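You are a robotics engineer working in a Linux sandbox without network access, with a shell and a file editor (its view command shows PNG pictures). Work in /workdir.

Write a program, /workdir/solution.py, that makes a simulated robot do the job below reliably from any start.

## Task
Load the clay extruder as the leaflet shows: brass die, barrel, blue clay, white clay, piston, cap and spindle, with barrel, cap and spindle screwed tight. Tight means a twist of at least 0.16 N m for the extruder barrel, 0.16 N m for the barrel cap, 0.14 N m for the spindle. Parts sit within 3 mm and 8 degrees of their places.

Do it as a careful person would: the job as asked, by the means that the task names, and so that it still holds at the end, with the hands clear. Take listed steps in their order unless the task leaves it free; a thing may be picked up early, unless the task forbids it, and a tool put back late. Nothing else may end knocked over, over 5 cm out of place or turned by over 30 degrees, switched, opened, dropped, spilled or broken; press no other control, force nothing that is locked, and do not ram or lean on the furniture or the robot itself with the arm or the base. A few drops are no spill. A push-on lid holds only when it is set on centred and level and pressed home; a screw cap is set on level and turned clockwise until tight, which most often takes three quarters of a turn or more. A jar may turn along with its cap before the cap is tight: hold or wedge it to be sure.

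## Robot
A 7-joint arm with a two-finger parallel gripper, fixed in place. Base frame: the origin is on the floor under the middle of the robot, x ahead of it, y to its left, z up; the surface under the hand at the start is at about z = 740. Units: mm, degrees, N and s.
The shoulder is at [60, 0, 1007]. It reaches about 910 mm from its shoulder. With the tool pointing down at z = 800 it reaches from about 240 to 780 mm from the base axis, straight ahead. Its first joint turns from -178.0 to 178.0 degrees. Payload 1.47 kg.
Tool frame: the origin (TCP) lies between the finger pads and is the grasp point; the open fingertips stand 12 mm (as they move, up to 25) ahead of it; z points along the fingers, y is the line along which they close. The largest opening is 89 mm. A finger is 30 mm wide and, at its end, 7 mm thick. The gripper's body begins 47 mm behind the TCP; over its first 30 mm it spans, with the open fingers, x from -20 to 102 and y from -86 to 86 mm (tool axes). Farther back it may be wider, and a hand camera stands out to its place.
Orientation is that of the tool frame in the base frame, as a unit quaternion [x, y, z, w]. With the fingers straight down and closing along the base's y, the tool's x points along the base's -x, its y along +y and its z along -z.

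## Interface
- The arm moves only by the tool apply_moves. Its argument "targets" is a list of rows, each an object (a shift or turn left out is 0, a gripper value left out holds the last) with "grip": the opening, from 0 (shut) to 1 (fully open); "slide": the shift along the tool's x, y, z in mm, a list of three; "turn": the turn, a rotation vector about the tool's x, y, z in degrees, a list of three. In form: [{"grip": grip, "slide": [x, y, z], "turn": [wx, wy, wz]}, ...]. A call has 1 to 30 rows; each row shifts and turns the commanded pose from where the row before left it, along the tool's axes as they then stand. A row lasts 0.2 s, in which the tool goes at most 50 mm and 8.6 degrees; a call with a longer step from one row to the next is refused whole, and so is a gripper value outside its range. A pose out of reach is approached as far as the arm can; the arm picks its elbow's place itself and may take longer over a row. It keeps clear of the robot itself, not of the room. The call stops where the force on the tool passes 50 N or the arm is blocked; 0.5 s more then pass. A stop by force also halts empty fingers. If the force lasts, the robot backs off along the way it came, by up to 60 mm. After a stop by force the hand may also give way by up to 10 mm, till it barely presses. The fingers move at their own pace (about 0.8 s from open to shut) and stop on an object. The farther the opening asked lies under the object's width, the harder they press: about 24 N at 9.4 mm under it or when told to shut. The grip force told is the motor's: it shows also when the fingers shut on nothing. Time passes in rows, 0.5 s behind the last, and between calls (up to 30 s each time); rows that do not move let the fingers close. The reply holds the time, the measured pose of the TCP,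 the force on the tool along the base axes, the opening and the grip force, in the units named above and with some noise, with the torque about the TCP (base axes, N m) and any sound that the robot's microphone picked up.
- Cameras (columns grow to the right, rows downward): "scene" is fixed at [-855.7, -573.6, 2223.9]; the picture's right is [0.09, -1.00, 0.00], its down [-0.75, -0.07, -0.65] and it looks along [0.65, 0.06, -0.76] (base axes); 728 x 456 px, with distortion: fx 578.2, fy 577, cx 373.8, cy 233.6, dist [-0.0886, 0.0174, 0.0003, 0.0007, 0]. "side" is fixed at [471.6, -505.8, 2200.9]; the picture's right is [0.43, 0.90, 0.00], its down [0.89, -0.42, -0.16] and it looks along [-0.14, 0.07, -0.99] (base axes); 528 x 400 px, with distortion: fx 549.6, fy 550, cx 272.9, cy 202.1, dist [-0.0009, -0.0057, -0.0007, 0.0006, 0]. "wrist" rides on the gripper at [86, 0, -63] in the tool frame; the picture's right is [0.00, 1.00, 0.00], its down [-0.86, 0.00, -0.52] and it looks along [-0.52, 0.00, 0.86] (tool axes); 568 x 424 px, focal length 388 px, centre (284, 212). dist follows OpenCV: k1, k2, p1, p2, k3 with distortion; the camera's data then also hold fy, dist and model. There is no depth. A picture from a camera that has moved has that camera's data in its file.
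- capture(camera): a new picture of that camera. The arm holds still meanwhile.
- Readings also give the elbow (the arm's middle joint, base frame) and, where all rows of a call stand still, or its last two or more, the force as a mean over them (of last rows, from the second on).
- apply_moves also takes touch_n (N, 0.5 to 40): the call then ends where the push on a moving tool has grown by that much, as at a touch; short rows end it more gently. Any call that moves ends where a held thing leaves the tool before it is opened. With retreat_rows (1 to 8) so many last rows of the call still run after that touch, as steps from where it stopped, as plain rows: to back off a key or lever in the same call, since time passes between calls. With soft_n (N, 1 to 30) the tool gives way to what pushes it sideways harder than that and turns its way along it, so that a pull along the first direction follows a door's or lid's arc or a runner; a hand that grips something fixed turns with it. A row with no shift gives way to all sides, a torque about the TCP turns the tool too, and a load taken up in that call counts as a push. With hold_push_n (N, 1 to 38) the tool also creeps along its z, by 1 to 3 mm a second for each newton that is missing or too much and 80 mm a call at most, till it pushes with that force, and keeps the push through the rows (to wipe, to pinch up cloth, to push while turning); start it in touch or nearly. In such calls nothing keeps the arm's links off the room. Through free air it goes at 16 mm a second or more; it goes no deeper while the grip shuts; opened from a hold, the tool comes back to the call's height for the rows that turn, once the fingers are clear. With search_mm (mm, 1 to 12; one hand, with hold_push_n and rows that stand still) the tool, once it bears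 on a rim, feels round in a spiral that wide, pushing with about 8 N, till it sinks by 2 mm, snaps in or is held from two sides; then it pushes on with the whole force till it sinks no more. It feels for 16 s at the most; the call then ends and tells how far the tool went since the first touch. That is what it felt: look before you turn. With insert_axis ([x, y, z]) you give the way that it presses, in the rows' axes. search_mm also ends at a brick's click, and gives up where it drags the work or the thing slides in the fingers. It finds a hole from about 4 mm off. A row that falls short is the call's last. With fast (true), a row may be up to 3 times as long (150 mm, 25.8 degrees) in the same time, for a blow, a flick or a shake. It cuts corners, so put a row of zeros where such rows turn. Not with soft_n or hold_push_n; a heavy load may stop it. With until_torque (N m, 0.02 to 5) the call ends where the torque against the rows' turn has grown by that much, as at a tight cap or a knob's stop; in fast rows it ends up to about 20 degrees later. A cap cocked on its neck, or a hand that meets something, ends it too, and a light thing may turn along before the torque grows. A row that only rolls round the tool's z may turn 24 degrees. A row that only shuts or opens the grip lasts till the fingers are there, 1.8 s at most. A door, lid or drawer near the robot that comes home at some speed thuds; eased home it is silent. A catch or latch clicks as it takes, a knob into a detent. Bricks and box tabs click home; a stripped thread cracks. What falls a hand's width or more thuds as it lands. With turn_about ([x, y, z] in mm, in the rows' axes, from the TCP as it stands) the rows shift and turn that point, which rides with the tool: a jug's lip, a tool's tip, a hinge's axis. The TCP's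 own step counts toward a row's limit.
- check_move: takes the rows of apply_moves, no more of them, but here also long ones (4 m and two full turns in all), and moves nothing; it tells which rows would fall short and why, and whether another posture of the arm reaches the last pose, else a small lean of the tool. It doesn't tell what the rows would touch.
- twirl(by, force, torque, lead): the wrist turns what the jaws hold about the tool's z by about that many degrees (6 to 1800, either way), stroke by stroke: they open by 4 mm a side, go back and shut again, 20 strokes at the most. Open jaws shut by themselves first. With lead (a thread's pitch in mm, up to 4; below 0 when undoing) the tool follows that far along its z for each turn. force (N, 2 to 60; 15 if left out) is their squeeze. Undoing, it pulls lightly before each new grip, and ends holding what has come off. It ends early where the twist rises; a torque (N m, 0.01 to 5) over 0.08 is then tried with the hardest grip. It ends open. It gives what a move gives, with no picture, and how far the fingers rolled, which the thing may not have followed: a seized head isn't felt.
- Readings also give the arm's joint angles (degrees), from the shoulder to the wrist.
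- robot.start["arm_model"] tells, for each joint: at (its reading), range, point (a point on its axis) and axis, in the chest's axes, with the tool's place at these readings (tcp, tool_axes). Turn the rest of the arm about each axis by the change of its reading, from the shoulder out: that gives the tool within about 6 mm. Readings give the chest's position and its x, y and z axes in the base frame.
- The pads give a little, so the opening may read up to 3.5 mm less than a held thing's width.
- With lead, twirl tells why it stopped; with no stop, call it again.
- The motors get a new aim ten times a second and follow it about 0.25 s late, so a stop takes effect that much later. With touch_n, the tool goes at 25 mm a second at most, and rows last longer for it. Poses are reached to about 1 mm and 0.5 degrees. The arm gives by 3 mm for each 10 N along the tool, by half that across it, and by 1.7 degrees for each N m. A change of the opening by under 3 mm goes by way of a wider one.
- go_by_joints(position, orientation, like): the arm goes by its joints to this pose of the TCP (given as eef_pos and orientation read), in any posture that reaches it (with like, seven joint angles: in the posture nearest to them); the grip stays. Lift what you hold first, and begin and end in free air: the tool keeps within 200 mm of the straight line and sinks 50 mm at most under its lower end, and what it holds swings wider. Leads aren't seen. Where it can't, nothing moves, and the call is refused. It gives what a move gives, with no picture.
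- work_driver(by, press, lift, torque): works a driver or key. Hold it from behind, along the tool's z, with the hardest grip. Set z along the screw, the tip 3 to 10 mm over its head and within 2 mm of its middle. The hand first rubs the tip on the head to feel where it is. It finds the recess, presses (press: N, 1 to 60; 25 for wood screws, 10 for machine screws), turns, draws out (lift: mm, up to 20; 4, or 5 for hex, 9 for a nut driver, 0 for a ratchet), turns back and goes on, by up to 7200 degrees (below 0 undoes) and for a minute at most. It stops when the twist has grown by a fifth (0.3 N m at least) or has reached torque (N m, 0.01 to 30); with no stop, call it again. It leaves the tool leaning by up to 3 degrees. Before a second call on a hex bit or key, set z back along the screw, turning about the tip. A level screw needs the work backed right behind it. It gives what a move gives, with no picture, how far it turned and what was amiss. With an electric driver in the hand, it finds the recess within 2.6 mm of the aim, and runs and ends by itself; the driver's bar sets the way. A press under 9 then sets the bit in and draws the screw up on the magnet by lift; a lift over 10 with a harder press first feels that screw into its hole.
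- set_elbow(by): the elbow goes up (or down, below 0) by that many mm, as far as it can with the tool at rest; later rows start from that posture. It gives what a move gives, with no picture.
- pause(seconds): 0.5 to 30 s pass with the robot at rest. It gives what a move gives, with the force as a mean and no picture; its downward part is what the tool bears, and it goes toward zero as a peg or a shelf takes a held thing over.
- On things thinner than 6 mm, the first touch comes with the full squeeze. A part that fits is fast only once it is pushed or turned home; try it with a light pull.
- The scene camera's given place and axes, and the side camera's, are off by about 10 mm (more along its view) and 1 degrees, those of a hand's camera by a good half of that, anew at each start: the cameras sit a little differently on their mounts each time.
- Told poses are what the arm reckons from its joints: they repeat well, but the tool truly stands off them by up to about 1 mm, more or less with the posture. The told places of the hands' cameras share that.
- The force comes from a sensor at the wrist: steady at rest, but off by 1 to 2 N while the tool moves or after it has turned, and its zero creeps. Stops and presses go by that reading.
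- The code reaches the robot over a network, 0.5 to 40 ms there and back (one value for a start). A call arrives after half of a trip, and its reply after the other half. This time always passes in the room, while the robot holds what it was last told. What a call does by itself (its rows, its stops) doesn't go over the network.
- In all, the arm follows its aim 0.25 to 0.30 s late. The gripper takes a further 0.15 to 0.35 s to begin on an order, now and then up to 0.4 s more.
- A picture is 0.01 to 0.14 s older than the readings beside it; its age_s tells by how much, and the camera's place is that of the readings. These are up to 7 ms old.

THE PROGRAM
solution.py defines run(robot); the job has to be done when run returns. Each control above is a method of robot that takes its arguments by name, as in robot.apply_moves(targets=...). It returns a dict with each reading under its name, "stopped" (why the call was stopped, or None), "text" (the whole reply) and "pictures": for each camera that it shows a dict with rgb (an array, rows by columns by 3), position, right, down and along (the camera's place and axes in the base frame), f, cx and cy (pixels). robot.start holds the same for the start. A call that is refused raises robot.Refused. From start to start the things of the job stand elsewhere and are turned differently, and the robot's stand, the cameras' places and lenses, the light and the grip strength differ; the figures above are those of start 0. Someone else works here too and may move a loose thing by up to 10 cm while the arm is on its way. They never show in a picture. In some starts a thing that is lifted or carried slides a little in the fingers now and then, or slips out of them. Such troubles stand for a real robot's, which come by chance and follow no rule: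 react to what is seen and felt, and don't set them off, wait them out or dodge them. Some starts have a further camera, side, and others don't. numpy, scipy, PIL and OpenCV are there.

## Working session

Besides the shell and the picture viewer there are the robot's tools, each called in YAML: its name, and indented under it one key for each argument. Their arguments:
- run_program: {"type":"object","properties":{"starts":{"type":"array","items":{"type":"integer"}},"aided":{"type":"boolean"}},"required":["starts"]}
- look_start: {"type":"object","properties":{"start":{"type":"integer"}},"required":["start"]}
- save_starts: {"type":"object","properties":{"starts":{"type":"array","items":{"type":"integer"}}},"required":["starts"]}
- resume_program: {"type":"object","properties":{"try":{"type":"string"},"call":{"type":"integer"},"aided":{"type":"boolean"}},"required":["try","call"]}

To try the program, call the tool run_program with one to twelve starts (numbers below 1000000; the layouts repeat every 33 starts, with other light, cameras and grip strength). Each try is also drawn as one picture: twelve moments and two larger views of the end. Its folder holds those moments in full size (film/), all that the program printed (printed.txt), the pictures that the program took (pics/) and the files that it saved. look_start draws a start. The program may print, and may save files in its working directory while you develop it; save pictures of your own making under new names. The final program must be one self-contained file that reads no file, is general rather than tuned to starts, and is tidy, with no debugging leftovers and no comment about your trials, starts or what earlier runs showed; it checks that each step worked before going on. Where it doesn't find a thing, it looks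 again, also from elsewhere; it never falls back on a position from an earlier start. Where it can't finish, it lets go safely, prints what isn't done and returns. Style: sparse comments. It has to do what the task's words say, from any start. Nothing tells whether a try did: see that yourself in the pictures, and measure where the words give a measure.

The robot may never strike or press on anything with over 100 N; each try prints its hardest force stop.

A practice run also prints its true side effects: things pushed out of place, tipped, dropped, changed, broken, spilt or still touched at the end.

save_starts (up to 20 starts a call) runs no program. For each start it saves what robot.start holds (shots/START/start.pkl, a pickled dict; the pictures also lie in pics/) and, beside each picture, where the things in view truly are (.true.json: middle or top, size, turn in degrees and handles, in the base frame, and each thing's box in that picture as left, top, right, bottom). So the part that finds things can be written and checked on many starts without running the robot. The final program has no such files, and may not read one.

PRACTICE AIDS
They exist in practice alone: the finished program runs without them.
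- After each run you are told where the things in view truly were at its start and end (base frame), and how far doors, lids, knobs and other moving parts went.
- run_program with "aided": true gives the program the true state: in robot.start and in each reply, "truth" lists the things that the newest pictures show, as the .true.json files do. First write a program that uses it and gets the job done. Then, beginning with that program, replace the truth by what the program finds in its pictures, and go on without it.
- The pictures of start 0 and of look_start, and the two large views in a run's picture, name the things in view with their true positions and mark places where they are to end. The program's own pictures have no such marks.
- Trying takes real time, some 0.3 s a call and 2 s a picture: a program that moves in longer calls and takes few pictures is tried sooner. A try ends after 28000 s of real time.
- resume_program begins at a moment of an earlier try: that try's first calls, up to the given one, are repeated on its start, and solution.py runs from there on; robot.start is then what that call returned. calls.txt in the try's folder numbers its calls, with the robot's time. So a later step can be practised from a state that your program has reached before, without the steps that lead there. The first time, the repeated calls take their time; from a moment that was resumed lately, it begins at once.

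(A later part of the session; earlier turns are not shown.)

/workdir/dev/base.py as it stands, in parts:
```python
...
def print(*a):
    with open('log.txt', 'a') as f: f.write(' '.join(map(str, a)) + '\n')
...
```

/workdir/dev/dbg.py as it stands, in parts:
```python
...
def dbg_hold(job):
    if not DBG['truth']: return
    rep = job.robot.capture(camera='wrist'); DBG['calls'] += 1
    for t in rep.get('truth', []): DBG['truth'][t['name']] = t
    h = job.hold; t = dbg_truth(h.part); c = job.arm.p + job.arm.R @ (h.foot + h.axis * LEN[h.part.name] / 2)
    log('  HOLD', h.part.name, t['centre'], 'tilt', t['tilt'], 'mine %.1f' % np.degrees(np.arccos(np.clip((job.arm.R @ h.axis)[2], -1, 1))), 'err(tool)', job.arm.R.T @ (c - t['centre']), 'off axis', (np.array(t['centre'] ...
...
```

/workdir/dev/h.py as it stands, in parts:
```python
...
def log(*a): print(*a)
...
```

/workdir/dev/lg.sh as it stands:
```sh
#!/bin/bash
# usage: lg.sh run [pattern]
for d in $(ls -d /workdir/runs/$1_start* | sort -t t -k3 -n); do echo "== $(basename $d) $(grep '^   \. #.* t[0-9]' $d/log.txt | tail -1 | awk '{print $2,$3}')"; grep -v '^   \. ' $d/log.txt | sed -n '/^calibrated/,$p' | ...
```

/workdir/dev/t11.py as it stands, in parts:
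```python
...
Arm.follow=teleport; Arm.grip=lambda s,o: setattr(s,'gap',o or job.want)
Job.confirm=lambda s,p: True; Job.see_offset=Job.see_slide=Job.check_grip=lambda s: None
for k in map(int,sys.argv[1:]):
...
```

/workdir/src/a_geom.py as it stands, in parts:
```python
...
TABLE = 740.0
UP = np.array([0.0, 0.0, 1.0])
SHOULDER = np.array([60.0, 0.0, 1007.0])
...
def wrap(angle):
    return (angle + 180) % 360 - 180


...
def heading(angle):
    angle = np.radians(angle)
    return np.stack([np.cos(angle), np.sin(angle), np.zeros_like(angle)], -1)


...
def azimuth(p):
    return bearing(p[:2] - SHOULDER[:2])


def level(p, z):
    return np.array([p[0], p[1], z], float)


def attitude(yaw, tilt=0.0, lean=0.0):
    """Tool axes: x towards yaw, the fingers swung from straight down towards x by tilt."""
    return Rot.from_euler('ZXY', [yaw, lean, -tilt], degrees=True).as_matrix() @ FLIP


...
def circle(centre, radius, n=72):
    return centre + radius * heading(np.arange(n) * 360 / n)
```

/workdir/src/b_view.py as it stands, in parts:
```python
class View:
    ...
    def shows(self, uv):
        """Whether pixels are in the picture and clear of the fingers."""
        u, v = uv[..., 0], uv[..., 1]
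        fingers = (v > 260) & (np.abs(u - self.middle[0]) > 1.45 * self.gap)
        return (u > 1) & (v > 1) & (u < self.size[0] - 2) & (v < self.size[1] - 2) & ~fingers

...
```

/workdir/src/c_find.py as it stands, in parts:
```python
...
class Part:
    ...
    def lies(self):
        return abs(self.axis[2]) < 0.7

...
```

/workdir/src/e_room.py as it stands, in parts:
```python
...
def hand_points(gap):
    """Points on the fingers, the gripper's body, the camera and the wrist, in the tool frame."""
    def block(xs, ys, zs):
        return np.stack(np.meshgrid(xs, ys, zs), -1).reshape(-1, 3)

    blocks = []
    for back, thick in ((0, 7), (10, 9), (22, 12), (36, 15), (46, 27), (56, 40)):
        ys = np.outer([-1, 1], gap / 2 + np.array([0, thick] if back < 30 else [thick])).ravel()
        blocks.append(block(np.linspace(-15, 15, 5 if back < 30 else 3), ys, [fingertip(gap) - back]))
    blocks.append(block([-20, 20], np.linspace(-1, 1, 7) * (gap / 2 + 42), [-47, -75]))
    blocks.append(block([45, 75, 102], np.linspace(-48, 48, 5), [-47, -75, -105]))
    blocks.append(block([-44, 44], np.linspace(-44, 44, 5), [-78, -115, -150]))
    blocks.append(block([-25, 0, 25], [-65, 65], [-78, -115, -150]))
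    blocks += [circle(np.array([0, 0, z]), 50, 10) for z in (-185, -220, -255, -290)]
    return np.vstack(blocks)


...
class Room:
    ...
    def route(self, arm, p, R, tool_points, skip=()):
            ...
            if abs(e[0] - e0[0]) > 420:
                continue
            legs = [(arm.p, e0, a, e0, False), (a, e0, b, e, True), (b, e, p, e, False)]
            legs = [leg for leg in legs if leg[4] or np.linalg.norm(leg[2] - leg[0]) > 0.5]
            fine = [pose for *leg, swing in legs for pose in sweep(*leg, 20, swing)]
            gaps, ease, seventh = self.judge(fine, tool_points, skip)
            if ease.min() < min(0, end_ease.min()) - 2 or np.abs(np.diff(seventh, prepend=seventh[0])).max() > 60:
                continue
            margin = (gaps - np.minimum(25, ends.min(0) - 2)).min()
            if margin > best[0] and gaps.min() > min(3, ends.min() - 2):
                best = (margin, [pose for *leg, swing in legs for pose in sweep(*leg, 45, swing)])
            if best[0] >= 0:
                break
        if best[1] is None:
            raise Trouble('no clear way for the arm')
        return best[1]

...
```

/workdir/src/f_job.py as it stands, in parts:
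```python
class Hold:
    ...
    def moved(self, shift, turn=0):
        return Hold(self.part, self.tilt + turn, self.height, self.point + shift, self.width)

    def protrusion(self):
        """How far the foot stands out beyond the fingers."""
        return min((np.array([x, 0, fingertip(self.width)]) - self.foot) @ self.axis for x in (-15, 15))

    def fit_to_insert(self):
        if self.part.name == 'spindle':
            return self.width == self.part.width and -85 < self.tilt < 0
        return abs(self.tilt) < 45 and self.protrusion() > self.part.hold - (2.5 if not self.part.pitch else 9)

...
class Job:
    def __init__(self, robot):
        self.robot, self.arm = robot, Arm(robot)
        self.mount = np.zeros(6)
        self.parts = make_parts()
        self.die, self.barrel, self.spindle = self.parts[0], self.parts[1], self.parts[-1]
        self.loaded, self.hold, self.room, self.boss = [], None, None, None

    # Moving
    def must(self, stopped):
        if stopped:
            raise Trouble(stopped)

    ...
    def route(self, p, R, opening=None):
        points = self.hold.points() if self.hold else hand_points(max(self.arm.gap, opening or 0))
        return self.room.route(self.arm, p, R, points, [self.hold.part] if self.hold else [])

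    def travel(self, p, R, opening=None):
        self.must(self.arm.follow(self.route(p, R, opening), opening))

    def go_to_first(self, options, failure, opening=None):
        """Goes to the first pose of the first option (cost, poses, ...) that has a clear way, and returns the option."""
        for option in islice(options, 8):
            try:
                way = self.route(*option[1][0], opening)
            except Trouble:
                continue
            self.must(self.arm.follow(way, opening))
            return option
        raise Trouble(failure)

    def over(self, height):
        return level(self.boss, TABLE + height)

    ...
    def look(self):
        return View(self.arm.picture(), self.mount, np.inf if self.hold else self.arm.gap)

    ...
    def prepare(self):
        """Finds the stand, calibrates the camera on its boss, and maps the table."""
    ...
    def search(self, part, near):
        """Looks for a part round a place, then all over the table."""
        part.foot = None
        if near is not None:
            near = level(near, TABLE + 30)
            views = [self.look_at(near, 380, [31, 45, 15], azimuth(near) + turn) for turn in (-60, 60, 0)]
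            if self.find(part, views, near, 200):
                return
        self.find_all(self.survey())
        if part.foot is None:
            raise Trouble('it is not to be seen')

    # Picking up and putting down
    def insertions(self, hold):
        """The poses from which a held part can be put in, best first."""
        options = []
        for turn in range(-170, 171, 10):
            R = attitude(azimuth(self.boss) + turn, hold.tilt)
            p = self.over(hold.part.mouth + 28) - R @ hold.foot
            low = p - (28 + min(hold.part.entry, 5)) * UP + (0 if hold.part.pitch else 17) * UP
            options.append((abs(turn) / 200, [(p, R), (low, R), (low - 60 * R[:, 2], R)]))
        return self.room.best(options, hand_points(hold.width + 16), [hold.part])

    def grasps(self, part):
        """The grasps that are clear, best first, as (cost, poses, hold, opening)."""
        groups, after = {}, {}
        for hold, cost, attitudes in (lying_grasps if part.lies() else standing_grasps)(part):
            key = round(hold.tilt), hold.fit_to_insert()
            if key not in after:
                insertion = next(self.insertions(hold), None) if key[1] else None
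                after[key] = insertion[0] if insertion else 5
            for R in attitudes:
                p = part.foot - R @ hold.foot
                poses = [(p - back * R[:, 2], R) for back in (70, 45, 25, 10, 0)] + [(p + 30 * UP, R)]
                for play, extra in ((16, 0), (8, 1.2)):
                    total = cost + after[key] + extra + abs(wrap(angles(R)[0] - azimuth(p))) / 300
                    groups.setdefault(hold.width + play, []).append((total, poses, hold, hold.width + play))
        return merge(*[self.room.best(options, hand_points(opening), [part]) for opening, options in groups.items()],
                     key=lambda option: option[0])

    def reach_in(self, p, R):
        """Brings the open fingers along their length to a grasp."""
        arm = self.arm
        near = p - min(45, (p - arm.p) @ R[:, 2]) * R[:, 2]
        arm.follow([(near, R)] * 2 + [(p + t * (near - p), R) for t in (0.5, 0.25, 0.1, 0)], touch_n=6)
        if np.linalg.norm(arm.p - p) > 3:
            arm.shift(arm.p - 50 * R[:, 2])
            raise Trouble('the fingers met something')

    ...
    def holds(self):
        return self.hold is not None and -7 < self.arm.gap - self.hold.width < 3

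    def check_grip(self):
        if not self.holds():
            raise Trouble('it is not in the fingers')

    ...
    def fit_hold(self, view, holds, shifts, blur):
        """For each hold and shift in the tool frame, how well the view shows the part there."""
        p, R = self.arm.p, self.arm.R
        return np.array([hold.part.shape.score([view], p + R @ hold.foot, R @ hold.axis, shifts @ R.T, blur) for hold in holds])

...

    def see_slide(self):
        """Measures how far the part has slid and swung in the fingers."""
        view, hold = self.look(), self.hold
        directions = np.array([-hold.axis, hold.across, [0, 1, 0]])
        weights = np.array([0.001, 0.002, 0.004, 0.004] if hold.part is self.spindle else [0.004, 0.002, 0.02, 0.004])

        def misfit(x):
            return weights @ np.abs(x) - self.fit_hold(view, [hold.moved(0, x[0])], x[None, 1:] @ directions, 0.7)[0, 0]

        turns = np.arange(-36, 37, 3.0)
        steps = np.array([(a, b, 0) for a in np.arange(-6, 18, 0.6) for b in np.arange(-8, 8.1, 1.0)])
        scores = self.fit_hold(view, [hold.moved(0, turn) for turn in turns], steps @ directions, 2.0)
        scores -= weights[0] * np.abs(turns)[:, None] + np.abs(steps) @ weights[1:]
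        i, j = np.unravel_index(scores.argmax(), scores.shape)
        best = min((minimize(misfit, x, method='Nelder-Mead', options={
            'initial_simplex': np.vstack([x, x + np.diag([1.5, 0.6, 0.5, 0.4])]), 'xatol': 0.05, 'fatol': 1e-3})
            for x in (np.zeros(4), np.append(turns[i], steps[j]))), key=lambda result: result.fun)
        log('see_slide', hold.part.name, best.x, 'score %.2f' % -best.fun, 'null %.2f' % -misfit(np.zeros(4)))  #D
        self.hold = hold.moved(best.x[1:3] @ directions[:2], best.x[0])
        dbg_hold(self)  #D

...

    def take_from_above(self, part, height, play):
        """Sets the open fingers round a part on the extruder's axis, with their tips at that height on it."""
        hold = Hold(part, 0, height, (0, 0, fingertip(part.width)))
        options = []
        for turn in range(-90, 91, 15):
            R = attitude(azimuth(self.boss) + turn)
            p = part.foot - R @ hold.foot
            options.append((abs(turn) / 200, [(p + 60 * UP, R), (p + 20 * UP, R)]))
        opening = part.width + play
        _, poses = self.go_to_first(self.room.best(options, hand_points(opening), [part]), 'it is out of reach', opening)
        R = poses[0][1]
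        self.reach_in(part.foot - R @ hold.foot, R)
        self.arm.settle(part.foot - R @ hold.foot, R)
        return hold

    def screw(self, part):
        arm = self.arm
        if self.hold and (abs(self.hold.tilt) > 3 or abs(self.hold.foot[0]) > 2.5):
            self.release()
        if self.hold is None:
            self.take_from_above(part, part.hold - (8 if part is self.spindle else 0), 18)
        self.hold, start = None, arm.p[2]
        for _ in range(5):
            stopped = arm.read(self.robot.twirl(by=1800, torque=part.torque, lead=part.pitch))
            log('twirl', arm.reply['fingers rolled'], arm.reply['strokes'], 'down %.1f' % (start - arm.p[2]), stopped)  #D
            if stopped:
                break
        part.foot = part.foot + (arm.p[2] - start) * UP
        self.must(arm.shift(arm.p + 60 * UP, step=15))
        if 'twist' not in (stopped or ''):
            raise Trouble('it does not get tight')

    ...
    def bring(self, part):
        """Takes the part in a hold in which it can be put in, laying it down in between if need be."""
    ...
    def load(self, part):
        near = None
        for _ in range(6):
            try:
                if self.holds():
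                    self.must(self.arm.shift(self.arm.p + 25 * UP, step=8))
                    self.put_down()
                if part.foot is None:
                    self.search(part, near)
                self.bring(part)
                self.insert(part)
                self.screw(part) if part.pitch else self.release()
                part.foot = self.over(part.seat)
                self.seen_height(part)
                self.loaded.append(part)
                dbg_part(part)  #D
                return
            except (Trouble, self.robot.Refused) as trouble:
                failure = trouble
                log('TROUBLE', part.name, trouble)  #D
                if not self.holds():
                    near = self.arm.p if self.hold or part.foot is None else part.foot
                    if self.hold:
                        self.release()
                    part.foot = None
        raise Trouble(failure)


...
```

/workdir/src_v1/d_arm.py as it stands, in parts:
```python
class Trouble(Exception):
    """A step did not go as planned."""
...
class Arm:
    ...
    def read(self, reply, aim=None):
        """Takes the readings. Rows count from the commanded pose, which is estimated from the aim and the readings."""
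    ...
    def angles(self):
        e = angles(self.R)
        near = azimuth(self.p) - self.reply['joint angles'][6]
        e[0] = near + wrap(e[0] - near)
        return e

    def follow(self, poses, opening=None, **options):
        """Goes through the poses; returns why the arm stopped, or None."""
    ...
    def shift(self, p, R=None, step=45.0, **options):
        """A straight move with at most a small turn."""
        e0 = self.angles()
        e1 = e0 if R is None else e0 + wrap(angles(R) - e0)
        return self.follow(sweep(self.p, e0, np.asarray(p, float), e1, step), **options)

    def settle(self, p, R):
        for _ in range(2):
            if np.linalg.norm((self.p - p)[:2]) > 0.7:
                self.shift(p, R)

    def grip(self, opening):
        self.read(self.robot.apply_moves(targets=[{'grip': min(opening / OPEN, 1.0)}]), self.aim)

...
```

```bash
cd /workdir && cat dev/e8.py; grep -n -i -A3 'elbow' runs/019_start3/log.txt | cut -c1-600 | head -20; tail -5 runs/019_start3/printed.txt | cut -c1-300; cat runs/019_start3/calls.txt | tail -5 | cut -c1-200
```

```text
def run(robot):
    job = Job(robot); arm = job.arm; boss = np.array([236.7, -512.4, 0])
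    log('elbow', arm.reply['elbow'], arm.reply['joint angles'])
    arm.shift(level(arm.p, 1080))
    for by in (60, 60):
        arm.read(robot.set_elbow(by=by)); log('elbow', arm.reply['elbow'], arm.reply['joint angles'], arm.reply['text'][-200:].replace('\n', ' '))
    arm.grip(46)
    out = heading(118.0)   # from the extruder towards free table
    for d in (180, 150, 120, 90):
        R = attitude(118 + 180 + d)
        far = boss + out * 135
        job.soar(level(far, 1080), R)
        for zt in (-60, -88, -112, -130):
            z = 902 + zt
            arm.shift(level(far, z), R, touch_n=8)
            st = arm.shift(level(boss + out * 45, z), R, step=2.5, touch_n=2)
            q = arm.R.T @ (level(boss + out * 26, 902) - arm.p)
            log('PROBE dir', d, 'zt', zt, 'rim at', q, 'dist %.1f' % (np.linalg.norm((arm.p - boss)[:2]) - 26), bool(st))
            arm.shift(level(far, z), R)
        arm.shift(level(far, 1080))
2:elbow [-27.0, -182.0, 1226.1] [49.6, -40.3, -97.7, 92.0, -40.0, 83.3, 26.0]
3-   . #1 t479 [ 238.  -516.8 1079.4] [-71.    0.1   0.2] F [-0.5 -0.1 -0.6] gap 88.8 j [ 54 -37 -97  79 -37  94  23]   
4-   . #2 t480 [ 239.  -516.5 1079.4] [-70.9  -0.1  -0.1] F [ 0.3  0.2 -0.1] gap 88.8 j [  70  -20 -131   80  -15   87   10]  {'out of reach, approached as far as the arm can': 'row 1'} OUTOFREACH
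5:elbow [53.0, -137.1, 1271.1] [70.3, -19.8, -130.6, 80.2, -14.9, 86.8, 9.7] 14.9, 86.8, 9.7] elbow: [53.0, -137.1, 1271.1] out of reach, approached as far as the arm can: row 1 chest position: [0.0, -0.0, 1007.1] chest axes: [[1.0, 0.0, 0.0], [0.0, 1.0, 0.0], [0.0, 0.0, 1.0]]
6-   . #3 t481 [ 239.1 -516.4 1079.5] [-70.9   0.    0.2] F [ 0.2  0.2 -0.1] gap 88.8 j [  89  -16 -155   80   -6   86    4]  {'out of reach, approached as far as the arm can': 'row 1'} OUTOFREACH
7:elbow [79.1, -124.0, 1277.0] [88.6, -15.5, -154.9, 80.5, -6.4, 85.5, 4.3] -6.4, 85.5, 4.3] elbow: [79.1, -124.0, 1277.0] out of reach, approached as far as the arm can: row 1 chest position: [0.0, -0.0, 1007.1] chest axes: [[1.0, 0.0, 0.0], [0.0, 1.0, 0.0], [0.0, 0.0, 1.0]]
8-   . #4 t483 [ 239.  -516.5 1079.4] [-70.9  -0.    0. ] F [ 0.4  0.3 -0.3] gap 46.0 j [  88  -15 -155   81   -6   86    4]   
9-   . #5 t488 [ 173.  -393.2 1079.3] [117.5  -0.1   0.4] F [ 1.  -0.5 -0.1] gap 46.0 j [  66   17 -146  113    9   82  160]   
10-   . #6 t498 [ 174.  -392.3  842.1] [118.2  -0.    0. ] F [ 0.  -0.1 -0.2] gap 46.0 j [  60    0 -134  140    0   40  168]   
280 667.4 s apply_moves
281 668.7 s apply_moves
282 672.8 s apply_moves
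283 674.3 s apply_moves
284 676.3 s apply_moves
```

```bash
cd /workdir && cp -r src src_v2 && python3 - <<'EOF'
import re
def sub(f, a, b, n=1):
    s = open(f).read()
    assert s.count(a) >= 1, (f, a)
    open(f, 'w').write(s.replace(a, b) if n == 0 else s.replace(a, b, n))

sub('src/e_room.py', '''    blocks.append(block([-20, 20], np.linspace(-1, 1, 7) * (gap / 2 + 42), [-47, -75]))
    blocks.append(block([45, 75, 102], np.linspace(-48, 48, 5), [-47, -75, -105]))
    blocks.append(block([-44, 44], np.linspace(-44, 44, 5), [-78, -115, -150]))
    blocks.append(block([-25, 0, 25], [-65, 65], [-78, -115, -150]))
    blocks += [circle(np.array([0, 0, z]), 50, 10) for z in (-185, -220, -255, -290)]
''', '''    blocks.append(block([-25, 0, 25], np.linspace(-46, 46, 5), [-46, -62]))
    blocks.append(block([-14, 14], np.array([-1, 1]) * (gap / 3 + 59), [-47, -62, -77]))
    blocks.append(block([45, 75, 103], np.linspace(-48, 48, 5), [-46, -75, -105]))
    blocks.append(block([-57], [-20, 0, 20], [-74, -98, -122]))
    blocks.append(block([-14, 14], [-72, 72], [-98, -122, -150]))
    blocks += [circle(np.array([0, 0, z]), 50, 14) for z in (-74, -98, -122, -150)]
    blocks += [circle(np.array([0, 0, z]), 52, 10) for z in (-185, -220, -255, -290)]
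''')
sub('src/e_room.py', "margin = (gaps - np.minimum(25, ends.min(0) - 2)).min()", "margin = (gaps - np.minimum(35, ends.min(0) - 2)).min()")

sub('src/d_arm.py', '''    def grip(self, opening):''', '''    def straighten(self):
        """Puts the elbow back on top. The upper arm has to be near upright, so that the tool stays in place."""
        like = [float(azimuth(self.p)), 0, 0, 96, 0, 85, 0]
        self.read(self.robot.go_by_joints(position=self.reply['eef_pos'], orientation=self.reply['orientation'], like=like))

    def grip(self, opening):''')

f = 'src/f_job.py'
s = open(f).read()
a, b = s.index('    def see_slide(self):'), s.index('    def take_from_above(')
s = s[:a] + '''    def see_slide(self, view, hold):
        """The hold after the part has slid down its axis as far as the view shows."""
        steps = np.array([(a, b) for a in np.arange(-3, 36, 0.25) for b in (-0.6, 0, 0.6, 1.2)])
        scores = self.fit_hold(view, [hold], steps @ [-hold.axis, [0, 1, 0]], 2.0)[0] + 0.03 * (steps[:, 0] < 2.5)
        slide = steps[scores.argmax(), 0]
        log('see_slide', hold.part.name, steps[scores.argmax()], '%.2f' % scores.max(), 'null %.2f' % scores[steps[:, 0] < 2.5].max())  #D
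        return hold.moved(-slide * hold.axis) if slide >= 2.5 else hold

    def see_swing(self, view, hold):
        """The same for a part that was taken lying, which may also have slid sideways and swung."""
        directions = np.array([-hold.axis, hold.across, [0, 1, 0]])
        weights = np.array([0.001, 0.002, 0.004, 0.004])

        def misfit(x):
            return weights @ np.abs(x) - self.fit_hold(view, [hold.moved(0, x[0])], x[None, 1:] @ directions, 0.7)[0, 0]

        turns = np.arange(-36, 37, 3.0)
        steps = np.array([(a, b, 0) for a in np.arange(-6, 24, 0.6) for b in np.arange(-14, 14.1, 1.0)])
        scores = self.fit_hold(view, [hold.moved(0, turn) for turn in turns], steps @ directions, 2.0)
        scores -= weights[0] * np.abs(turns)[:, None] + np.abs(steps) @ weights[1:]
        i, j = np.unravel_index(scores.argmax(), scores.shape)
        best = min((minimize(misfit, x, method='Nelder-Mead', options={
            'initial_simplex': np.vstack([x, x + np.diag([1.5, 0.6, 0.5, 0.4])]), 'xatol': 0.05, 'fatol': 1e-3})
            for x in (np.zeros(4), np.append(turns[i], steps[j]))), key=lambda result: result.fun)
        log('see_swing', hold.part.name, best.x, 'score %.2f' % -best.fun, 'null %.2f' % -misfit(np.zeros(4)))  #D
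        return hold.moved(best.x[1:3] @ directions[:2], best.x[0])

    def depth(self):
        return TABLE + self.hold.part.mouth - (self.arm.p + self.arm.R @ self.hold.foot)[2]

    def hover(self, grasped):
        """Brings the held part over the extruder, sees how it hangs now, and returns the attitude that sets it upright."""
        for _ in range(3):
            tilt = self.hold.tilt
            _, poses = self.go_to_first(self.insertions(self.hold), 'there is no room to put it in')
            self.check_grip()
            self.hold = (self.see_swing if grasped.part.lies() else self.see_slide)(self.look(), grasped)
            dbg_hold(self)  #D
            if not self.hold.fit_to_insert():
                break
            if abs(self.hold.tilt - tilt) < 6:
                return attitude(angles(poses[0][1])[0], self.hold.tilt)
        raise Trouble('it has slid in the fingers')

    def feel_foot(self, R):
        """Measures how far the foot hangs down by setting it on the extruder's top, beside the opening."""
        arm, part = self.arm, self.hold.part
        top = part.mouth + (self.die.shape.length - self.die.entry if part is self.barrel else 0)
        beside = self.over(top) + 8.5 * R[:, 1] - R @ self.hold.foot
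        if not arm.shift(beside + 9 * UP, R, step=8, touch_n=4):
            arm.shift(beside - 9 * UP, R, step=1.5, touch_n=2)
        self.check_grip()
        log('felt', part.name, '%.1f' % (arm.p[2] - beside[2]), arm.reply['ft_force'])  #D
        if arm.reply['stopped']:
            self.hold = self.hold.moved((beside[2] - arm.p[2] + 0.3 * arm.reply['ft_force'][2] * 0) * self.hold.axis)
        dbg_hold(self)  #D
        self.must(arm.shift(arm.p + 5 * UP, R))
        return top

    def lower(self, R, start):
        """Lowers the held part into the opening, feeling round for it if need be; True if it is in."""
        arm, part = self.arm, self.hold.part
        rim = self.over(part.mouth) - R @ self.hold.foot
        above = rim + (start - part.mouth) * UP
        if not arm.shift(above, R, step=8, touch_n=6):
            arm.settle(above, R)
        dbg_hold(self)  #D
        wanted = part.entry if part.pitch else min(part.entry, self.hold.protrusion())
        arm.shift(rim - (wanted + 6) * UP, R, step=2, touch_n=4)
        log('touch', part.name, 'depth %.1f of %.1f' % (self.depth(), wanted))  #D
        dbg_hold(self)  #D
        enough, before = wanted - (2 if part.pitch else 4), -np.inf
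        while self.holds() and before + 1.5 < self.depth() < enough:
            before = self.depth()
            arm.read(self.robot.apply_moves(targets=[{}] * 5, hold_push_n=7, search_mm=4, insert_axis=(-arm.R[2]).tolist()))
            log('searched', part.name, 'depth %.1f' % self.depth(), arm.reply['stopped'])  #D
            dbg_hold(self)  #D
        self.check_grip()
        return self.depth() >= enough

    def insert(self, part):
        grasped = self.hold
        for _ in range(2):
            R = self.hover(grasped)
            if self.lower(R, self.feel_foot(R) + 5 if part.pitch else part.mouth + 9):
                part.foot, part.axis = self.over(part.mouth - min(self.depth(), part.entry)), UP
                return
            self.must(self.arm.shift(self.arm.p + 30 * UP, step=8))
        raise Trouble('it does not go in')

''' + s[b:]
open(f, 'w').write(s)

sub(f, '''            p = self.over(hold.part.mouth + 28) - R @ hold.foot
            low = p - (28 + min(hold.part.entry, 5)) * UP + (0 if hold.part.pitch else 17) * UP
            options.append((abs(turn) / 200, [(p, R), (low, R), (low - 60 * R[:, 2], R)]))
''', '''            rim = self.over(hold.part.mouth) - R @ hold.foot
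            low = rim + (-hold.part.entry if hold.part.pitch else 12) * UP
            high = rim + (55 if hold.part is self.barrel else 40) * UP
            options.append((abs(turn) / 200, [(high, R), (low, R), (low - 60 * R[:, 2], R)]))
''')
sub(f, '''        if self.hold and (abs(self.hold.tilt) > 3 or abs(self.hold.foot[0]) > 2.5):''',
 '''        if self.hold and (abs(self.hold.tilt) > 3 or abs(self.hold.foot[0]) > 2.5 or self.hold.protrusion() > part.hold + 4):''')
sub(f, '''                    total = cost + after[key] + extra + abs(wrap(angles(R)[0] - azimuth(p))) / 300
''', '''                    total = cost + after[key] + extra + abs(wrap(angles(R)[0] - azimuth(p))) / 300
                    total += sum(5 for failed in self.failed if np.trace(failed.T @ R) > 2.75)
''')
sub(f, '''            arm.shift(arm.p - 50 * R[:, 2])
            raise Trouble('the fingers met something')''', '''            self.failed.append(R)
            arm.shift(arm.p - 50 * R[:, 2])
            raise Trouble('the fingers met something')''')
sub(f, '''        self.loaded, self.hold, self.room, self.boss = [], None, None, None
''', '''        self.loaded, self.failed = [], []
        self.hold = self.room = self.boss = None
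''')
sub(f, '''    def travel(self, p, R, opening=None):
        self.must(self.arm.follow(self.route(p, R, opening), opening))
''', '''    def go(self, way, opening=None):
        self.must(self.arm.follow(way, opening))
        if np.linalg.norm(self.arm.p - way[-1][0]) > 6:
            raise Trouble('the arm falls short')

    def travel(self, p, R, opening=None):
        self.go(self.route(p, R, opening), opening)

    def go_home(self):
        """Takes the hand up and in, and sets the elbow right if it has wandered."""
        direction = azimuth(self.arm.p)
        self.travel(level(SHOULDER + 475 * heading(direction), TABLE + 360), attitude(direction))
        if abs(self.arm.reply['joint angles'][2]) > 20:
            self.arm.straighten()
''')
sub(f, '''            self.must(self.arm.follow(way, opening))
            return option''', '''            try:
                self.go(way, opening)
            except Trouble:
                self.failed.append(way[-1][1])
                raise
            return option''')
sub(f, '''        near = None
        for _ in range(6):
            try:
''', '''        near, self.failed = None, []
        for _ in range(6):
            try:
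''')
sub(f, '''                if part.foot is None:
                    self.search(part, near)
                self.bring(part)''', '''                if abs(self.arm.reply['joint angles'][2]) > 50:
                    self.go_home()
                if part.foot is None:
                    self.search(part, near)
                self.bring(part)''')
s = open(f).read()
s = s[:s.index('def run(robot):')].rstrip('\n') + '''

    def withdraw(self):
        """Sets down whatever is held and takes the hand clear."""
        for step in (self.put_down, self.go_home) if self.holds() else (self.go_home,):
            try:
                step()
            except (Trouble, self.robot.Refused) as trouble:
                print(f'While withdrawing: {trouble}')


def run(robot):
    job = Job(robot)
    try:
        job.prepare()
        for part in job.parts:
            job.load(part)
    except (Trouble, robot.Refused) as trouble:
        left = [part.name for part in job.parts if part not in job.loaded]
        print(f'Not done: {", ".join(left)}. Stopped at the {left[0]}: {trouble}')
    if job.room:
        job.withdraw()
'''
open(f, 'w').write(s)
EOF
sed -i 's/Job.see_offset=Job.see_slide=Job.check_grip/Job.see_offset=Job.check_grip/' dev/t11.py
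dev/mk.sh && python3 dev/t11.py 0 1 2 3 5 6 7 14 21 23 27 32 2>&1 | cut -c1-200
```

```text
1309 solution.py
--- 0
   plan white clay 4.8 [-134.  -16.    0.] theta -16 47 | insert [  0. -16.   0.] top 983 2.3s
   plan spindle 2.4 [-132.   30.    0.] theta -60 67 | insert [ 70. -60.   0.] top 1044 0.5s
--- 1
   plan spindle 10.8 [ 36.   0. -15.] theta 90 26 | put down spindle [696.46 -28.31 762.8 ] [-0.86  0.51  0.  ] | plan spindle 2.4 [-30.  45.   0.] theta -45 67 | insert [ 90. -45.   0.] top 1047 3.3s
--- 2
   plan white clay 4.9 [177. -24.   0.] theta -24 47 | insert [  0. -24.   0.] top 984 2.4s
   plan spindle 5.8 [ 49.  15. -12.] theta -75 67 | insert [-80. -75.   0.] top 1043 2.2s
--- 3
   plan white clay 5.5 [-157.  -24.    0.] theta -24 47 | insert [ 70. -24.   0.] top 984 2.2s
   plan spindle 7.1 [-140.   -0.    0.] theta -90 67 | put down spindle [  68.04 -590.3   762.8 ] [-0.01  1.    0.  ] | plan spindle 5.2 [-89.  15.  12.] theta -75 67 | insert [-100.  -75.    0.] top 
--- 5
   plan white clay 4.1 [161. -16.   0.] theta -16 47 | insert [ 90. -16.   0.] top 983 1.2s
   plan spindle 2.1 [12. 45.  0.] theta -45 67 | insert [100. -45.   0.] top 1047 0.5s
--- 6
   plan brass die 4.7 [-63. -16.   0.] theta -16 52 | insert [  0. -16.   0.] top 908 1.7s
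   plan spindle 2.9 [-75.  30.   0.] theta -60 67 | insert [ 90. -60.   0.] top 1044 0.6s
--- 7
   plan spindle 2.4 [-48.  45.   0.] theta -45 67 | insert [-100.  -45.    0.] top 1047 0.9s
--- 14
   plan spindle 7.9 [ 48. -15.   0.] theta -105 67 | put down spindle [646.36  60.55 762.8 ] [-0.99 -0.1   0.  ] | plan spindle 5.1 [ 6. 15. 12.] theta -75 67 | insert [-80. -75.   0.] top 1043 2.2s
--- 21
   plan brass die 8.0 [95. 40.  0.] theta 40 52 | insert [60. 40.  0.] top 909 1.5s
   plan cap 2.2 [13.  8.  0.] theta 8 68 | insert [0. 8. 0.] top 973 0.6s
   plan spindle 2.0 [-14.  45.   0.] theta -45 67 | insert [110. -45.   0.] top 1047 0.5s
--- 23
   plan barrel 1.3 [39.  8.  0.] theta 8 57 | insert [0. 8. 0.] top 963 0.6s
   plan spindle 8.8 [ 42. -15.   0.] theta -105 26 | put down spindle [636.54 110.57 762.8 ] [-0.98 -0.19  0.  ] | plan spindle 5.2 [11. 15. 12.] theta -75 67 | insert [-90. -75.   0.] top 1043 3.3s
--- 27
   plan brass die 6.7 [-4. 24.  0.] theta 24 52 | insert [-60.  24.   0.] top 909 1.6s
   plan spindle 2.0 [98. 45.  0.] theta -45 67 | insert [110. -45.   0.] top 1047 0.5s
--- 32
   plan brass die 4.4 [133.   8.   0.] theta 8 52 | insert [0. 8. 0.] top 907 1.0s
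   plan spindle 11.8 [144.  -0. -15.] theta -90 26 | put down spindle [290.28 549.07 762.8 ] [-0.39 -0.92  0.  ] | plan spindle 5.2 [ 67.  15. -12.] theta -75 67 | insert [100. -75.   0.] top 1043 1.8
```

run_program:
  starts: [3,21,2,14,32,1]
  aided: true

```text
start 3: the program ran to its end; ended at 782 s after 307 calls; force stops 0; side effects: ext spindle was dropped, not set down; picture: runs/020_start3/film.png
truly, at the start (base frame, mm): brass die middle [472.0, -338.0, 774.0], turned -139.0 degrees; blue clay slug middle [35.0, -544.0, 753.0], turned 145.0 degrees; white clay slug middle [183.0, -535.0, 753.0], turned -32.0 degrees; piston middle [305.0, -277.0, 751.0], turned 100.0 degrees; extruder barrel middle [74.0, -467.0, 792.0], turned 148.0 degrees; barrel cap middle [479.0, -559.0, 755.0], turned -17.0 degrees; spindle middle [123.0, -604.0, 763.0], turned 130.0 degrees
truly, at the end (base frame, mm): brass die middle [237.0, -514.0, 812.0], turned 109.0 degrees; blue clay slug middle [237.0, -511.0, 837.0], turned 170.0 degrees; white clay slug middle [237.0, -512.0, 864.0], turned 121.0 degrees; piston middle [236.0, -512.0, 889.0], turned 75.0 degrees; extruder barrel middle [237.0, -513.0, 853.0], turned 166.0 degrees; barrel cap middle [237.0, -513.0, 906.0], turned -35.0 degrees; spindle middle [237.0, -513.0, 945.0], turned 84.0 degrees; black die middle [434.0, -370.0, 774.0], turned -139.0 degrees; die rack middle [453.0, -354.0, 758.0], turned -139.0 degrees

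start 21: the program ran to its end; ended at 684 s after 249 calls; force stops 0; side effects: none; picture: runs/020_start21/film.png
truly, at the start (base frame, mm): brass die middle [410.0, 752.0, 774.0], turned -57.0 degrees; blue clay slug middle [578.0, 194.0, 753.0], turned -116.0 degrees; white clay slug middle [383.0, 445.0, 753.0], turned 109.0 degrees; piston middle [445.0, 508.0, 751.0], turned -142.0 degrees; extruder barrel middle [540.0, 363.0, 792.0], turned 28.0 degrees; barrel cap middle [736.0, 151.0, 755.0], turned 39.0 degrees; spindle middle [266.0, 557.0, 763.0], turned -104.0 degrees; leaflet middle [821.0, 345.0, 873.0], turned -39.0 degrees
truly, at the end (base frame, mm): brass die middle [512.0, 450.0, 812.0], turned -47.0 degrees; blue clay slug middle [514.0, 449.0, 837.0], turned -88.0 degrees; white clay slug middle [513.0, 450.0, 864.0], turned 90.0 degrees; piston middle [513.0, 449.0, 889.0], turned 77.0 degrees; extruder barrel middle [513.0, 449.0, 853.0], turned 35.0 degrees; barrel cap middle [513.0, 449.0, 906.0], turned 68.0 degrees; spindle middle [513.0, 449.0, 945.0], turned 72.0 degrees

start 2: the program ran to its end; ended at 590 s after 204 calls; force stops 0; side effects: none; picture: runs/020_start2/film.png
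truly, at the start (base frame, mm): brass die middle [531.0, -321.0, 774.0], turned -106.0 degrees; blue clay slug middle [291.0, -228.0, 753.0], turned -96.0 degrees; white clay slug middle [247.0, -362.0, 753.0], turned -155.0 degrees; piston middle [371.0, -309.0, 751.0], turned 151.0 degrees; extruder barrel middle [423.0, -191.0, 792.0], turned 53.0 degrees; barrel cap middle [231.0, -442.0, 755.0], turned 144.0 degrees; spindle middle [308.0, -490.0, 763.0], turned -41.0 degrees; leaflet middle [236.0, -765.0, 873.0], turned -134.0 degrees
truly, at the end (base frame, mm): brass die middle [308.0, -372.0, 812.0], turned -58.0 degrees; blue clay slug middle [308.0, -370.0, 837.0], turned -121.0 degrees; white clay slug middle [307.0, -370.0, 864.0], turned -26.0 degrees; piston middle [307.0, -371.0, 889.0], turned 9.0 degrees; extruder barrel middle [308.0, -371.0, 853.0], turned 23.0 degrees; barrel cap middle [308.0, -371.0, 906.0], turned -98.0 degrees; spindle middle [308.0, -371.0, 945.0], turned 119.0 degrees; black die middle [518.0, -370.0, 774.0], turned -106.0 degrees; die rack middle [524.0, -346.0, 758.0], turned -106.0 degrees; steel die middle [545.0, -273.0, 774.0], turned -106.0 degrees

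start 14: the program ran to its end; ended at 604 s after 228 calls; force stops 0; side effects: none; picture: runs/020_start14/film.png
truly, at the start (base frame, mm): brass die middle [298.0, 617.0, 774.0], turned -54.0 degrees; blue clay slug middle [465.0, 244.0, 753.0], turned 45.0 degrees; white clay slug middle [194.0, 339.0, 753.0], turned -110.0 degrees; piston middle [133.0, 443.0, 751.0], turned 9.0 degrees; extruder barrel middle [315.0, 281.0, 792.0], turned -122.0 degrees; barrel cap middle [318.0, 445.0, 755.0], turned 140.0 degrees; spindle middle [346.0, 117.0, 763.0], turned -42.0 degrees; black die middle [328.0, 576.0, 774.0], turned -54.0 degrees; steel die middle [269.0, 657.0, 774.0], turned -54.0 degrees; die rack middle [313.0, 596.0, 758.0], turned -54.0 degrees
truly, at the end (base frame, mm): brass die middle [372.0, 308.0, 812.0], turned -138.0 degrees; blue clay slug middle [370.0, 308.0, 837.0], turned 128.0 degrees; white clay slug middle [371.0, 307.0, 864.0], turned -132.0 degrees; piston middle [371.0, 307.0, 889.0], turned -30.0 degrees; extruder barrel middle [371.0, 308.0, 853.0], turned -105.0 degrees; barrel cap middle [371.0, 308.0, 906.0], turned 118.0 degrees; spindle middle [371.0, 308.0, 945.0], turned -142.0 degrees; leaflet middle [635.0, 343.0, 873.0], turned -43.0 degrees; black die middle [328.0, 576.0, 774.0], turned -54.0 degrees; die rack middle [313.0, 596.0, 758.0], turned -54.0 degrees

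start 32: the program ran to its end; ended at 495 s after 209 calls; force stops 0; side effects: none; picture: runs/020_start32/film.png
truly, at the start (base frame, mm): brass die middle [266.0, 692.0, 774.0], turned -31.0 degrees; blue clay slug middle [448.0, 368.0, 753.0], turned 136.0 degrees; white clay slug middle [531.0, 319.0, 753.0], turned 106.0 degrees; piston middle [113.0, 583.0, 751.0], turned -8.0 degrees; extruder barrel middle [354.0, 347.0, 792.0], turned 77.0 degrees; barrel cap middle [472.0, 261.0, 755.0], turned -10.0 degrees; spindle middle [511.0, 619.0, 763.0], turned 54.0 degrees
truly, at the end (base frame, mm): brass die middle [441.0, 449.0, 812.0], turned -115.0 degrees; blue clay slug middle [442.0, 450.0, 837.0], turned -129.0 degrees; white clay slug middle [440.0, 449.0, 864.0], turned 121.0 degrees; piston middle [442.0, 450.0, 889.0], turned -44.0 degrees; extruder barrel middle [442.0, 449.0, 853.0], turned 79.0 degrees; barrel cap middle [442.0, 449.0, 906.0], turned 11.0 degrees; spindle middle [586.0, 683.0, 763.0], turned 40.0 degrees; black die middle [309.0, 666.0, 774.0], turned -31.0 degrees; die rack middle [288.0, 679.0, 758.0], turned -31.0 degrees
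Not done: spindle. Stopped at the spindle: there is no room to grasp it

start 1: the program ran to its end; ended at 714 s after 272 calls; force stops 0; side effects: none; picture: runs/020_start1/film.png
truly, at the start (base frame, mm): brass die middle [285.0, 514.0, 774.0], turned -29.0 degrees; blue clay slug middle [306.0, 326.0, 753.0], turned 5.0 degrees; white clay slug middle [542.0, 177.0, 753.0], turned 87.0 degrees; piston middle [428.0, 152.0, 751.0], turned -96.0 degrees; extruder barrel middle [412.0, 361.0, 792.0], turned -137.0 degrees; barrel cap middle [562.0, 431.0, 755.0], turned 146.0 degrees; spindle middle [630.0, 367.0, 763.0], turned 126.0 degrees; steel die middle [241.0, 538.0, 774.0], turned -29.0 degrees; black die middle [329.0, 490.0, 774.0], turned -29.0 degrees; die rack middle [307.0, 502.0, 758.0], turned -29.0 degrees
truly, at the end (base frame, mm): brass die middle [513.0, 308.0, 812.0], turned -141.0 degrees; blue clay slug middle [513.0, 308.0, 837.0], turned -10.0 degrees; white clay slug middle [513.0, 308.0, 864.0], turned 154.0 degrees; piston middle [513.0, 307.0, 889.0], turned -91.0 degrees; extruder barrel middle [513.0, 308.0, 853.0], turned -148.0 degrees; barrel cap middle [513.0, 308.0, 906.0], turned 129.0 degrees; spindle middle [513.0, 307.0, 945.0], turned 17.0 degrees; black die middle [329.0, 490.0, 774.0], turned -29.0 degrees; die rack middle [307.0, 502.0, 758.0], turned -29.0 degrees
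```

```bash
cd /workdir; dev/lg.sh 020 'TROUBLE|see_s|felt|touch|searched|put down|plan spindle' 130 | grep -v 'see_slide.* \[-\?[ ]*[012]\.' | cut -c1-120
```

```text
== 020_start1 #272 t714
touch brass die depth 6.0 of 14.0
searched brass die depth 14.9 stopped in row 5: it sank and bears again, or is held from two sides; the commanded pose i
felt barrel -0.3 [0.4, 0.2, -0.2]
touch barrel depth 4.3 of 5.0
touch blue clay depth 9.9 of 10.1
touch white clay depth 9.3 of 9.6
touch piston depth 10.1 of 10.2
felt cap 0.5 [0.0, 0.0, 0.1]
touch cap depth 5.1 of 5.0
plan spindle 10.9 [ 36.   0. -15.] theta 90 26
put down spindle [696.2  21.9 762.8] [-0.9 -0.5  0. ]
plan spindle 2.4 [30. 45.  0.] theta -45 67
TROUBLE spindle the arm falls short
put down spindle [694.4 -70.7 762.8] [-0.5  0.9  0. ]
plan spindle 1.9 [-60.  45.   0.] theta -45 67
see_swing spindle [ 0.1  0.3 -0.1  0.3] score 0.26 null 0.22
felt spindle 8.5 [-0.1, -0.1, 0.0]
touch spindle depth -0.1 of 4.0
searched spindle depth 0.9 None
see_swing spindle [-7.4  9.1 -0.8 -0.6] score 0.29 null 0.17
see_swing spindle [ 1.   6.6 -1.4 -0.8] score 0.25 null 0.18
see_swing spindle [-7.3  8.8 -0.   0.6] score 0.23 null 0.17
TROUBLE spindle it has slid in the fingers
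put down spindle [694.1 -71.1 762.8] [-0.5  0.9  0. ]
plan spindle 1.9 [-60.  45.   0.] theta -45 67
see_swing spindle [14.8  4.7  0.4  0.8] score 0.24 null 0.16
see_swing spindle [14.6  3.9 -0.3  1.1] score 0.26 null 0.17
felt spindle 0.2 [-0.2, -0.1, 0.4]
touch spindle depth 3.9 of 4.0
== 020_start2 #204 t590
touch brass die depth 14.0 of 14.0
felt barrel 0.1 [0.1, -0.3, -0.2]
touch barrel depth 0.1 of 5.0
searched barrel depth 5.5 stopped in row 5: it sank and bears again, or is held from two sides; the commanded pose is no
touch blue clay depth 9.4 of 10.1
touch white clay depth 9.4 of 9.9
touch piston depth 9.4 of 10.0
felt cap 0.3 [0.4, -0.1, 0.1]
touch cap depth 4.8 of 5.0
plan spindle 5.7 [ 48.  15. -12.] theta -75 67
see_swing spindle [ 1.2 -0.4  0.7 -0.6] score 0.22 null 0.17
felt spindle 0.2 [0.1, 0.0, 0.2]
touch spindle depth 4.0 of 4.0
== 020_start3 #307 t782
touch brass die depth 14.0 of 14.0
felt barrel 0.1 [-0.3, -0.3, -0.5]
touch barrel depth 4.3 of 5.0
touch blue clay depth 9.6 of 10.4
touch white clay depth 2.4 of 9.3
searched white clay depth 8.5 stopped in row 5: it sank and bears again, or is held from two sides; the commanded pose i
touch piston depth 9.9 of 10.4
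felt cap 0.5 [0.0, -0.3, 0.1]
touch cap depth 0.2 of 5.0
searched cap depth 5.4 stopped in row 5: it sank and bears again, or is held from two sides; the commanded pose is now t
plan spindle 7.1 [-141.   -0.    0.] theta -90 67
put down spindle [  68.2 -589.8  762.8] [-0.  1.  0.]
plan spindle 5.2 [-90.  15. -12.] theta -75 67
see_swing spindle [0.9 0.4 0.  0. ] score 0.19 null 0.18
felt spindle -0.3 [0.1, -0.1, 0.8]
touch spindle depth -0.1 of 4.0
searched spindle depth 7.2 stopped in row 5: it sank and bears again, or is held from two sides; the commanded pose is n
TROUBLE spindle it does not get tight
plan spindle 5.5 [119.  15. -12.] theta -75 67
see_swing spindle [29.9 -0.5  0.1  0.7] score 0.15 null 0.13
see_swing spindle [27.3  1.5 -0.4  0.1] score 0.14 null 0.10
felt spindle -9.7 [0.1, 0.1, -0.7]
touch spindle depth 7.8 of 4.0
TROUBLE spindle it does not get tight
plan spindle 5.2 [113.  15. -12.] theta -75 67
see_swing spindle [-0.4  0.3  0.4 -0.7] score 0.21 null 0.15
felt spindle -0.3 [0.0, -0.5, 0.4]
touch spindle depth 4.3 of 4.0
== 020_start14 #228 t604
touch brass die depth 13.8 of 14.0
see_slide barrel [-3.   0.6] 0.43 null 0.43
felt barrel -0.3 [-0.1, 0.0, -0.2]
touch barrel depth 4.1 of 5.0
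TROUBLE blue clay stopped in row 7: the held thing left the tool; the commanded pose is now the measured one
touch blue clay depth 9.4 of 10.1
touch white clay depth 9.2 of 9.8
touch piston depth 10.0 of 10.6
felt cap 0.7 [-0.4, -0.1, -0.1]
touch cap depth 5.2 of 5.0
plan spindle 7.9 [ 47. -15.   0.] theta -105 67
put down spindle [647.7  63.4 762.8] [-1.  -0.1  0. ]
plan spindle 5.1 [  6.  15. -12.] theta -75 67
see_swing spindle [-0.   0.1  0.4  0.9] score 0.21 null 0.17
felt spindle 0.1 [-0.4, 0.1, -0.1]
touch spindle depth 4.0 of 4.0
== 020_start21 #249 t684
touch brass die depth 13.8 of 14.0
see_slide barrel [-3.  -0.6] 0.42 null 0.42
felt barrel -0.1 [0.2, 0.0, 0.0]
touch barrel depth -0.0 of 5.0
searched barrel depth 4.7 stopped in row 5: it sank and bears again, or is held from two sides; the commanded pose is no
touch blue clay depth 9.5 of 10.0
touch white clay depth 9.3 of 9.9
touch piston depth 9.5 of 9.9
felt cap 0.2 [-0.1, -0.1, 0.2]
touch cap depth 4.8 of 5.0
plan spindle 2.0 [-13.  45.   0.] theta -45 67
see_swing spindle [-0.6  5.  -3.8 -0.1] score 0.30 null 0.12
felt spindle 2.9 [0.0, 0.2, 0.4]
touch spindle depth 0.8 of 4.0
searched spindle depth 1.6 None
see_swing spindle [-4.3 12.6  4.2 -0.6] score 0.20 null 0.09
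felt spindle 2.6 [0.3, 0.3, 0.5]
touch spindle depth -0.1 of 4.0
searched spindle depth 0.6 None
TROUBLE spindle it does not go in
put down spindle [306.6 519.  762.8] [ 0.5 -0.9  0. ]
plan spindle 2.0 [118.  45.  -0.] theta -45 67
see_swing spindle [18.3  7.8 -1.4  0.5] score 0.33 null 0.15
see_swing spindle [18.1  7.9 -2.3  0.7] score 0.35 null 0.15
felt spindle 1.1 [-0.1, 0.0, 0.4]
touch spindle depth 0.1 of 4.0
searched spindle depth 4.7 stopped in row 5: it sank and bears again, or is held from two sides; the commanded pose is n
== 020_start32 #209 t495
touch brass die depth 13.8 of 14.0
felt barrel -0.1 [-0.1, -0.4, 0.3]
touch barrel depth 4.6 of 5.0
touch blue clay depth 9.7 of 10.0
touch white clay depth 10.0 of 10.3
touch piston depth 9.2 of 9.4
felt cap 0.2 [0.2, 0.3, 0.3]
touch cap depth -0.3 of 5.0
searched cap depth 5.2 stopped in row 5: it sank and bears again, or is held from two sides; the commanded pose is now t
plan spindle 12.1 [143.  -0. -15.] theta -90 26
TROUBLE spindle it is not in the fingers
TROUBLE spindle there is no room to grasp it
TROUBLE spindle there is no room to grasp it
TROUBLE spindle there is no room to grasp it
TROUBLE spindle there is no room to grasp it
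TROUBLE spindle there is no room to grasp it
```

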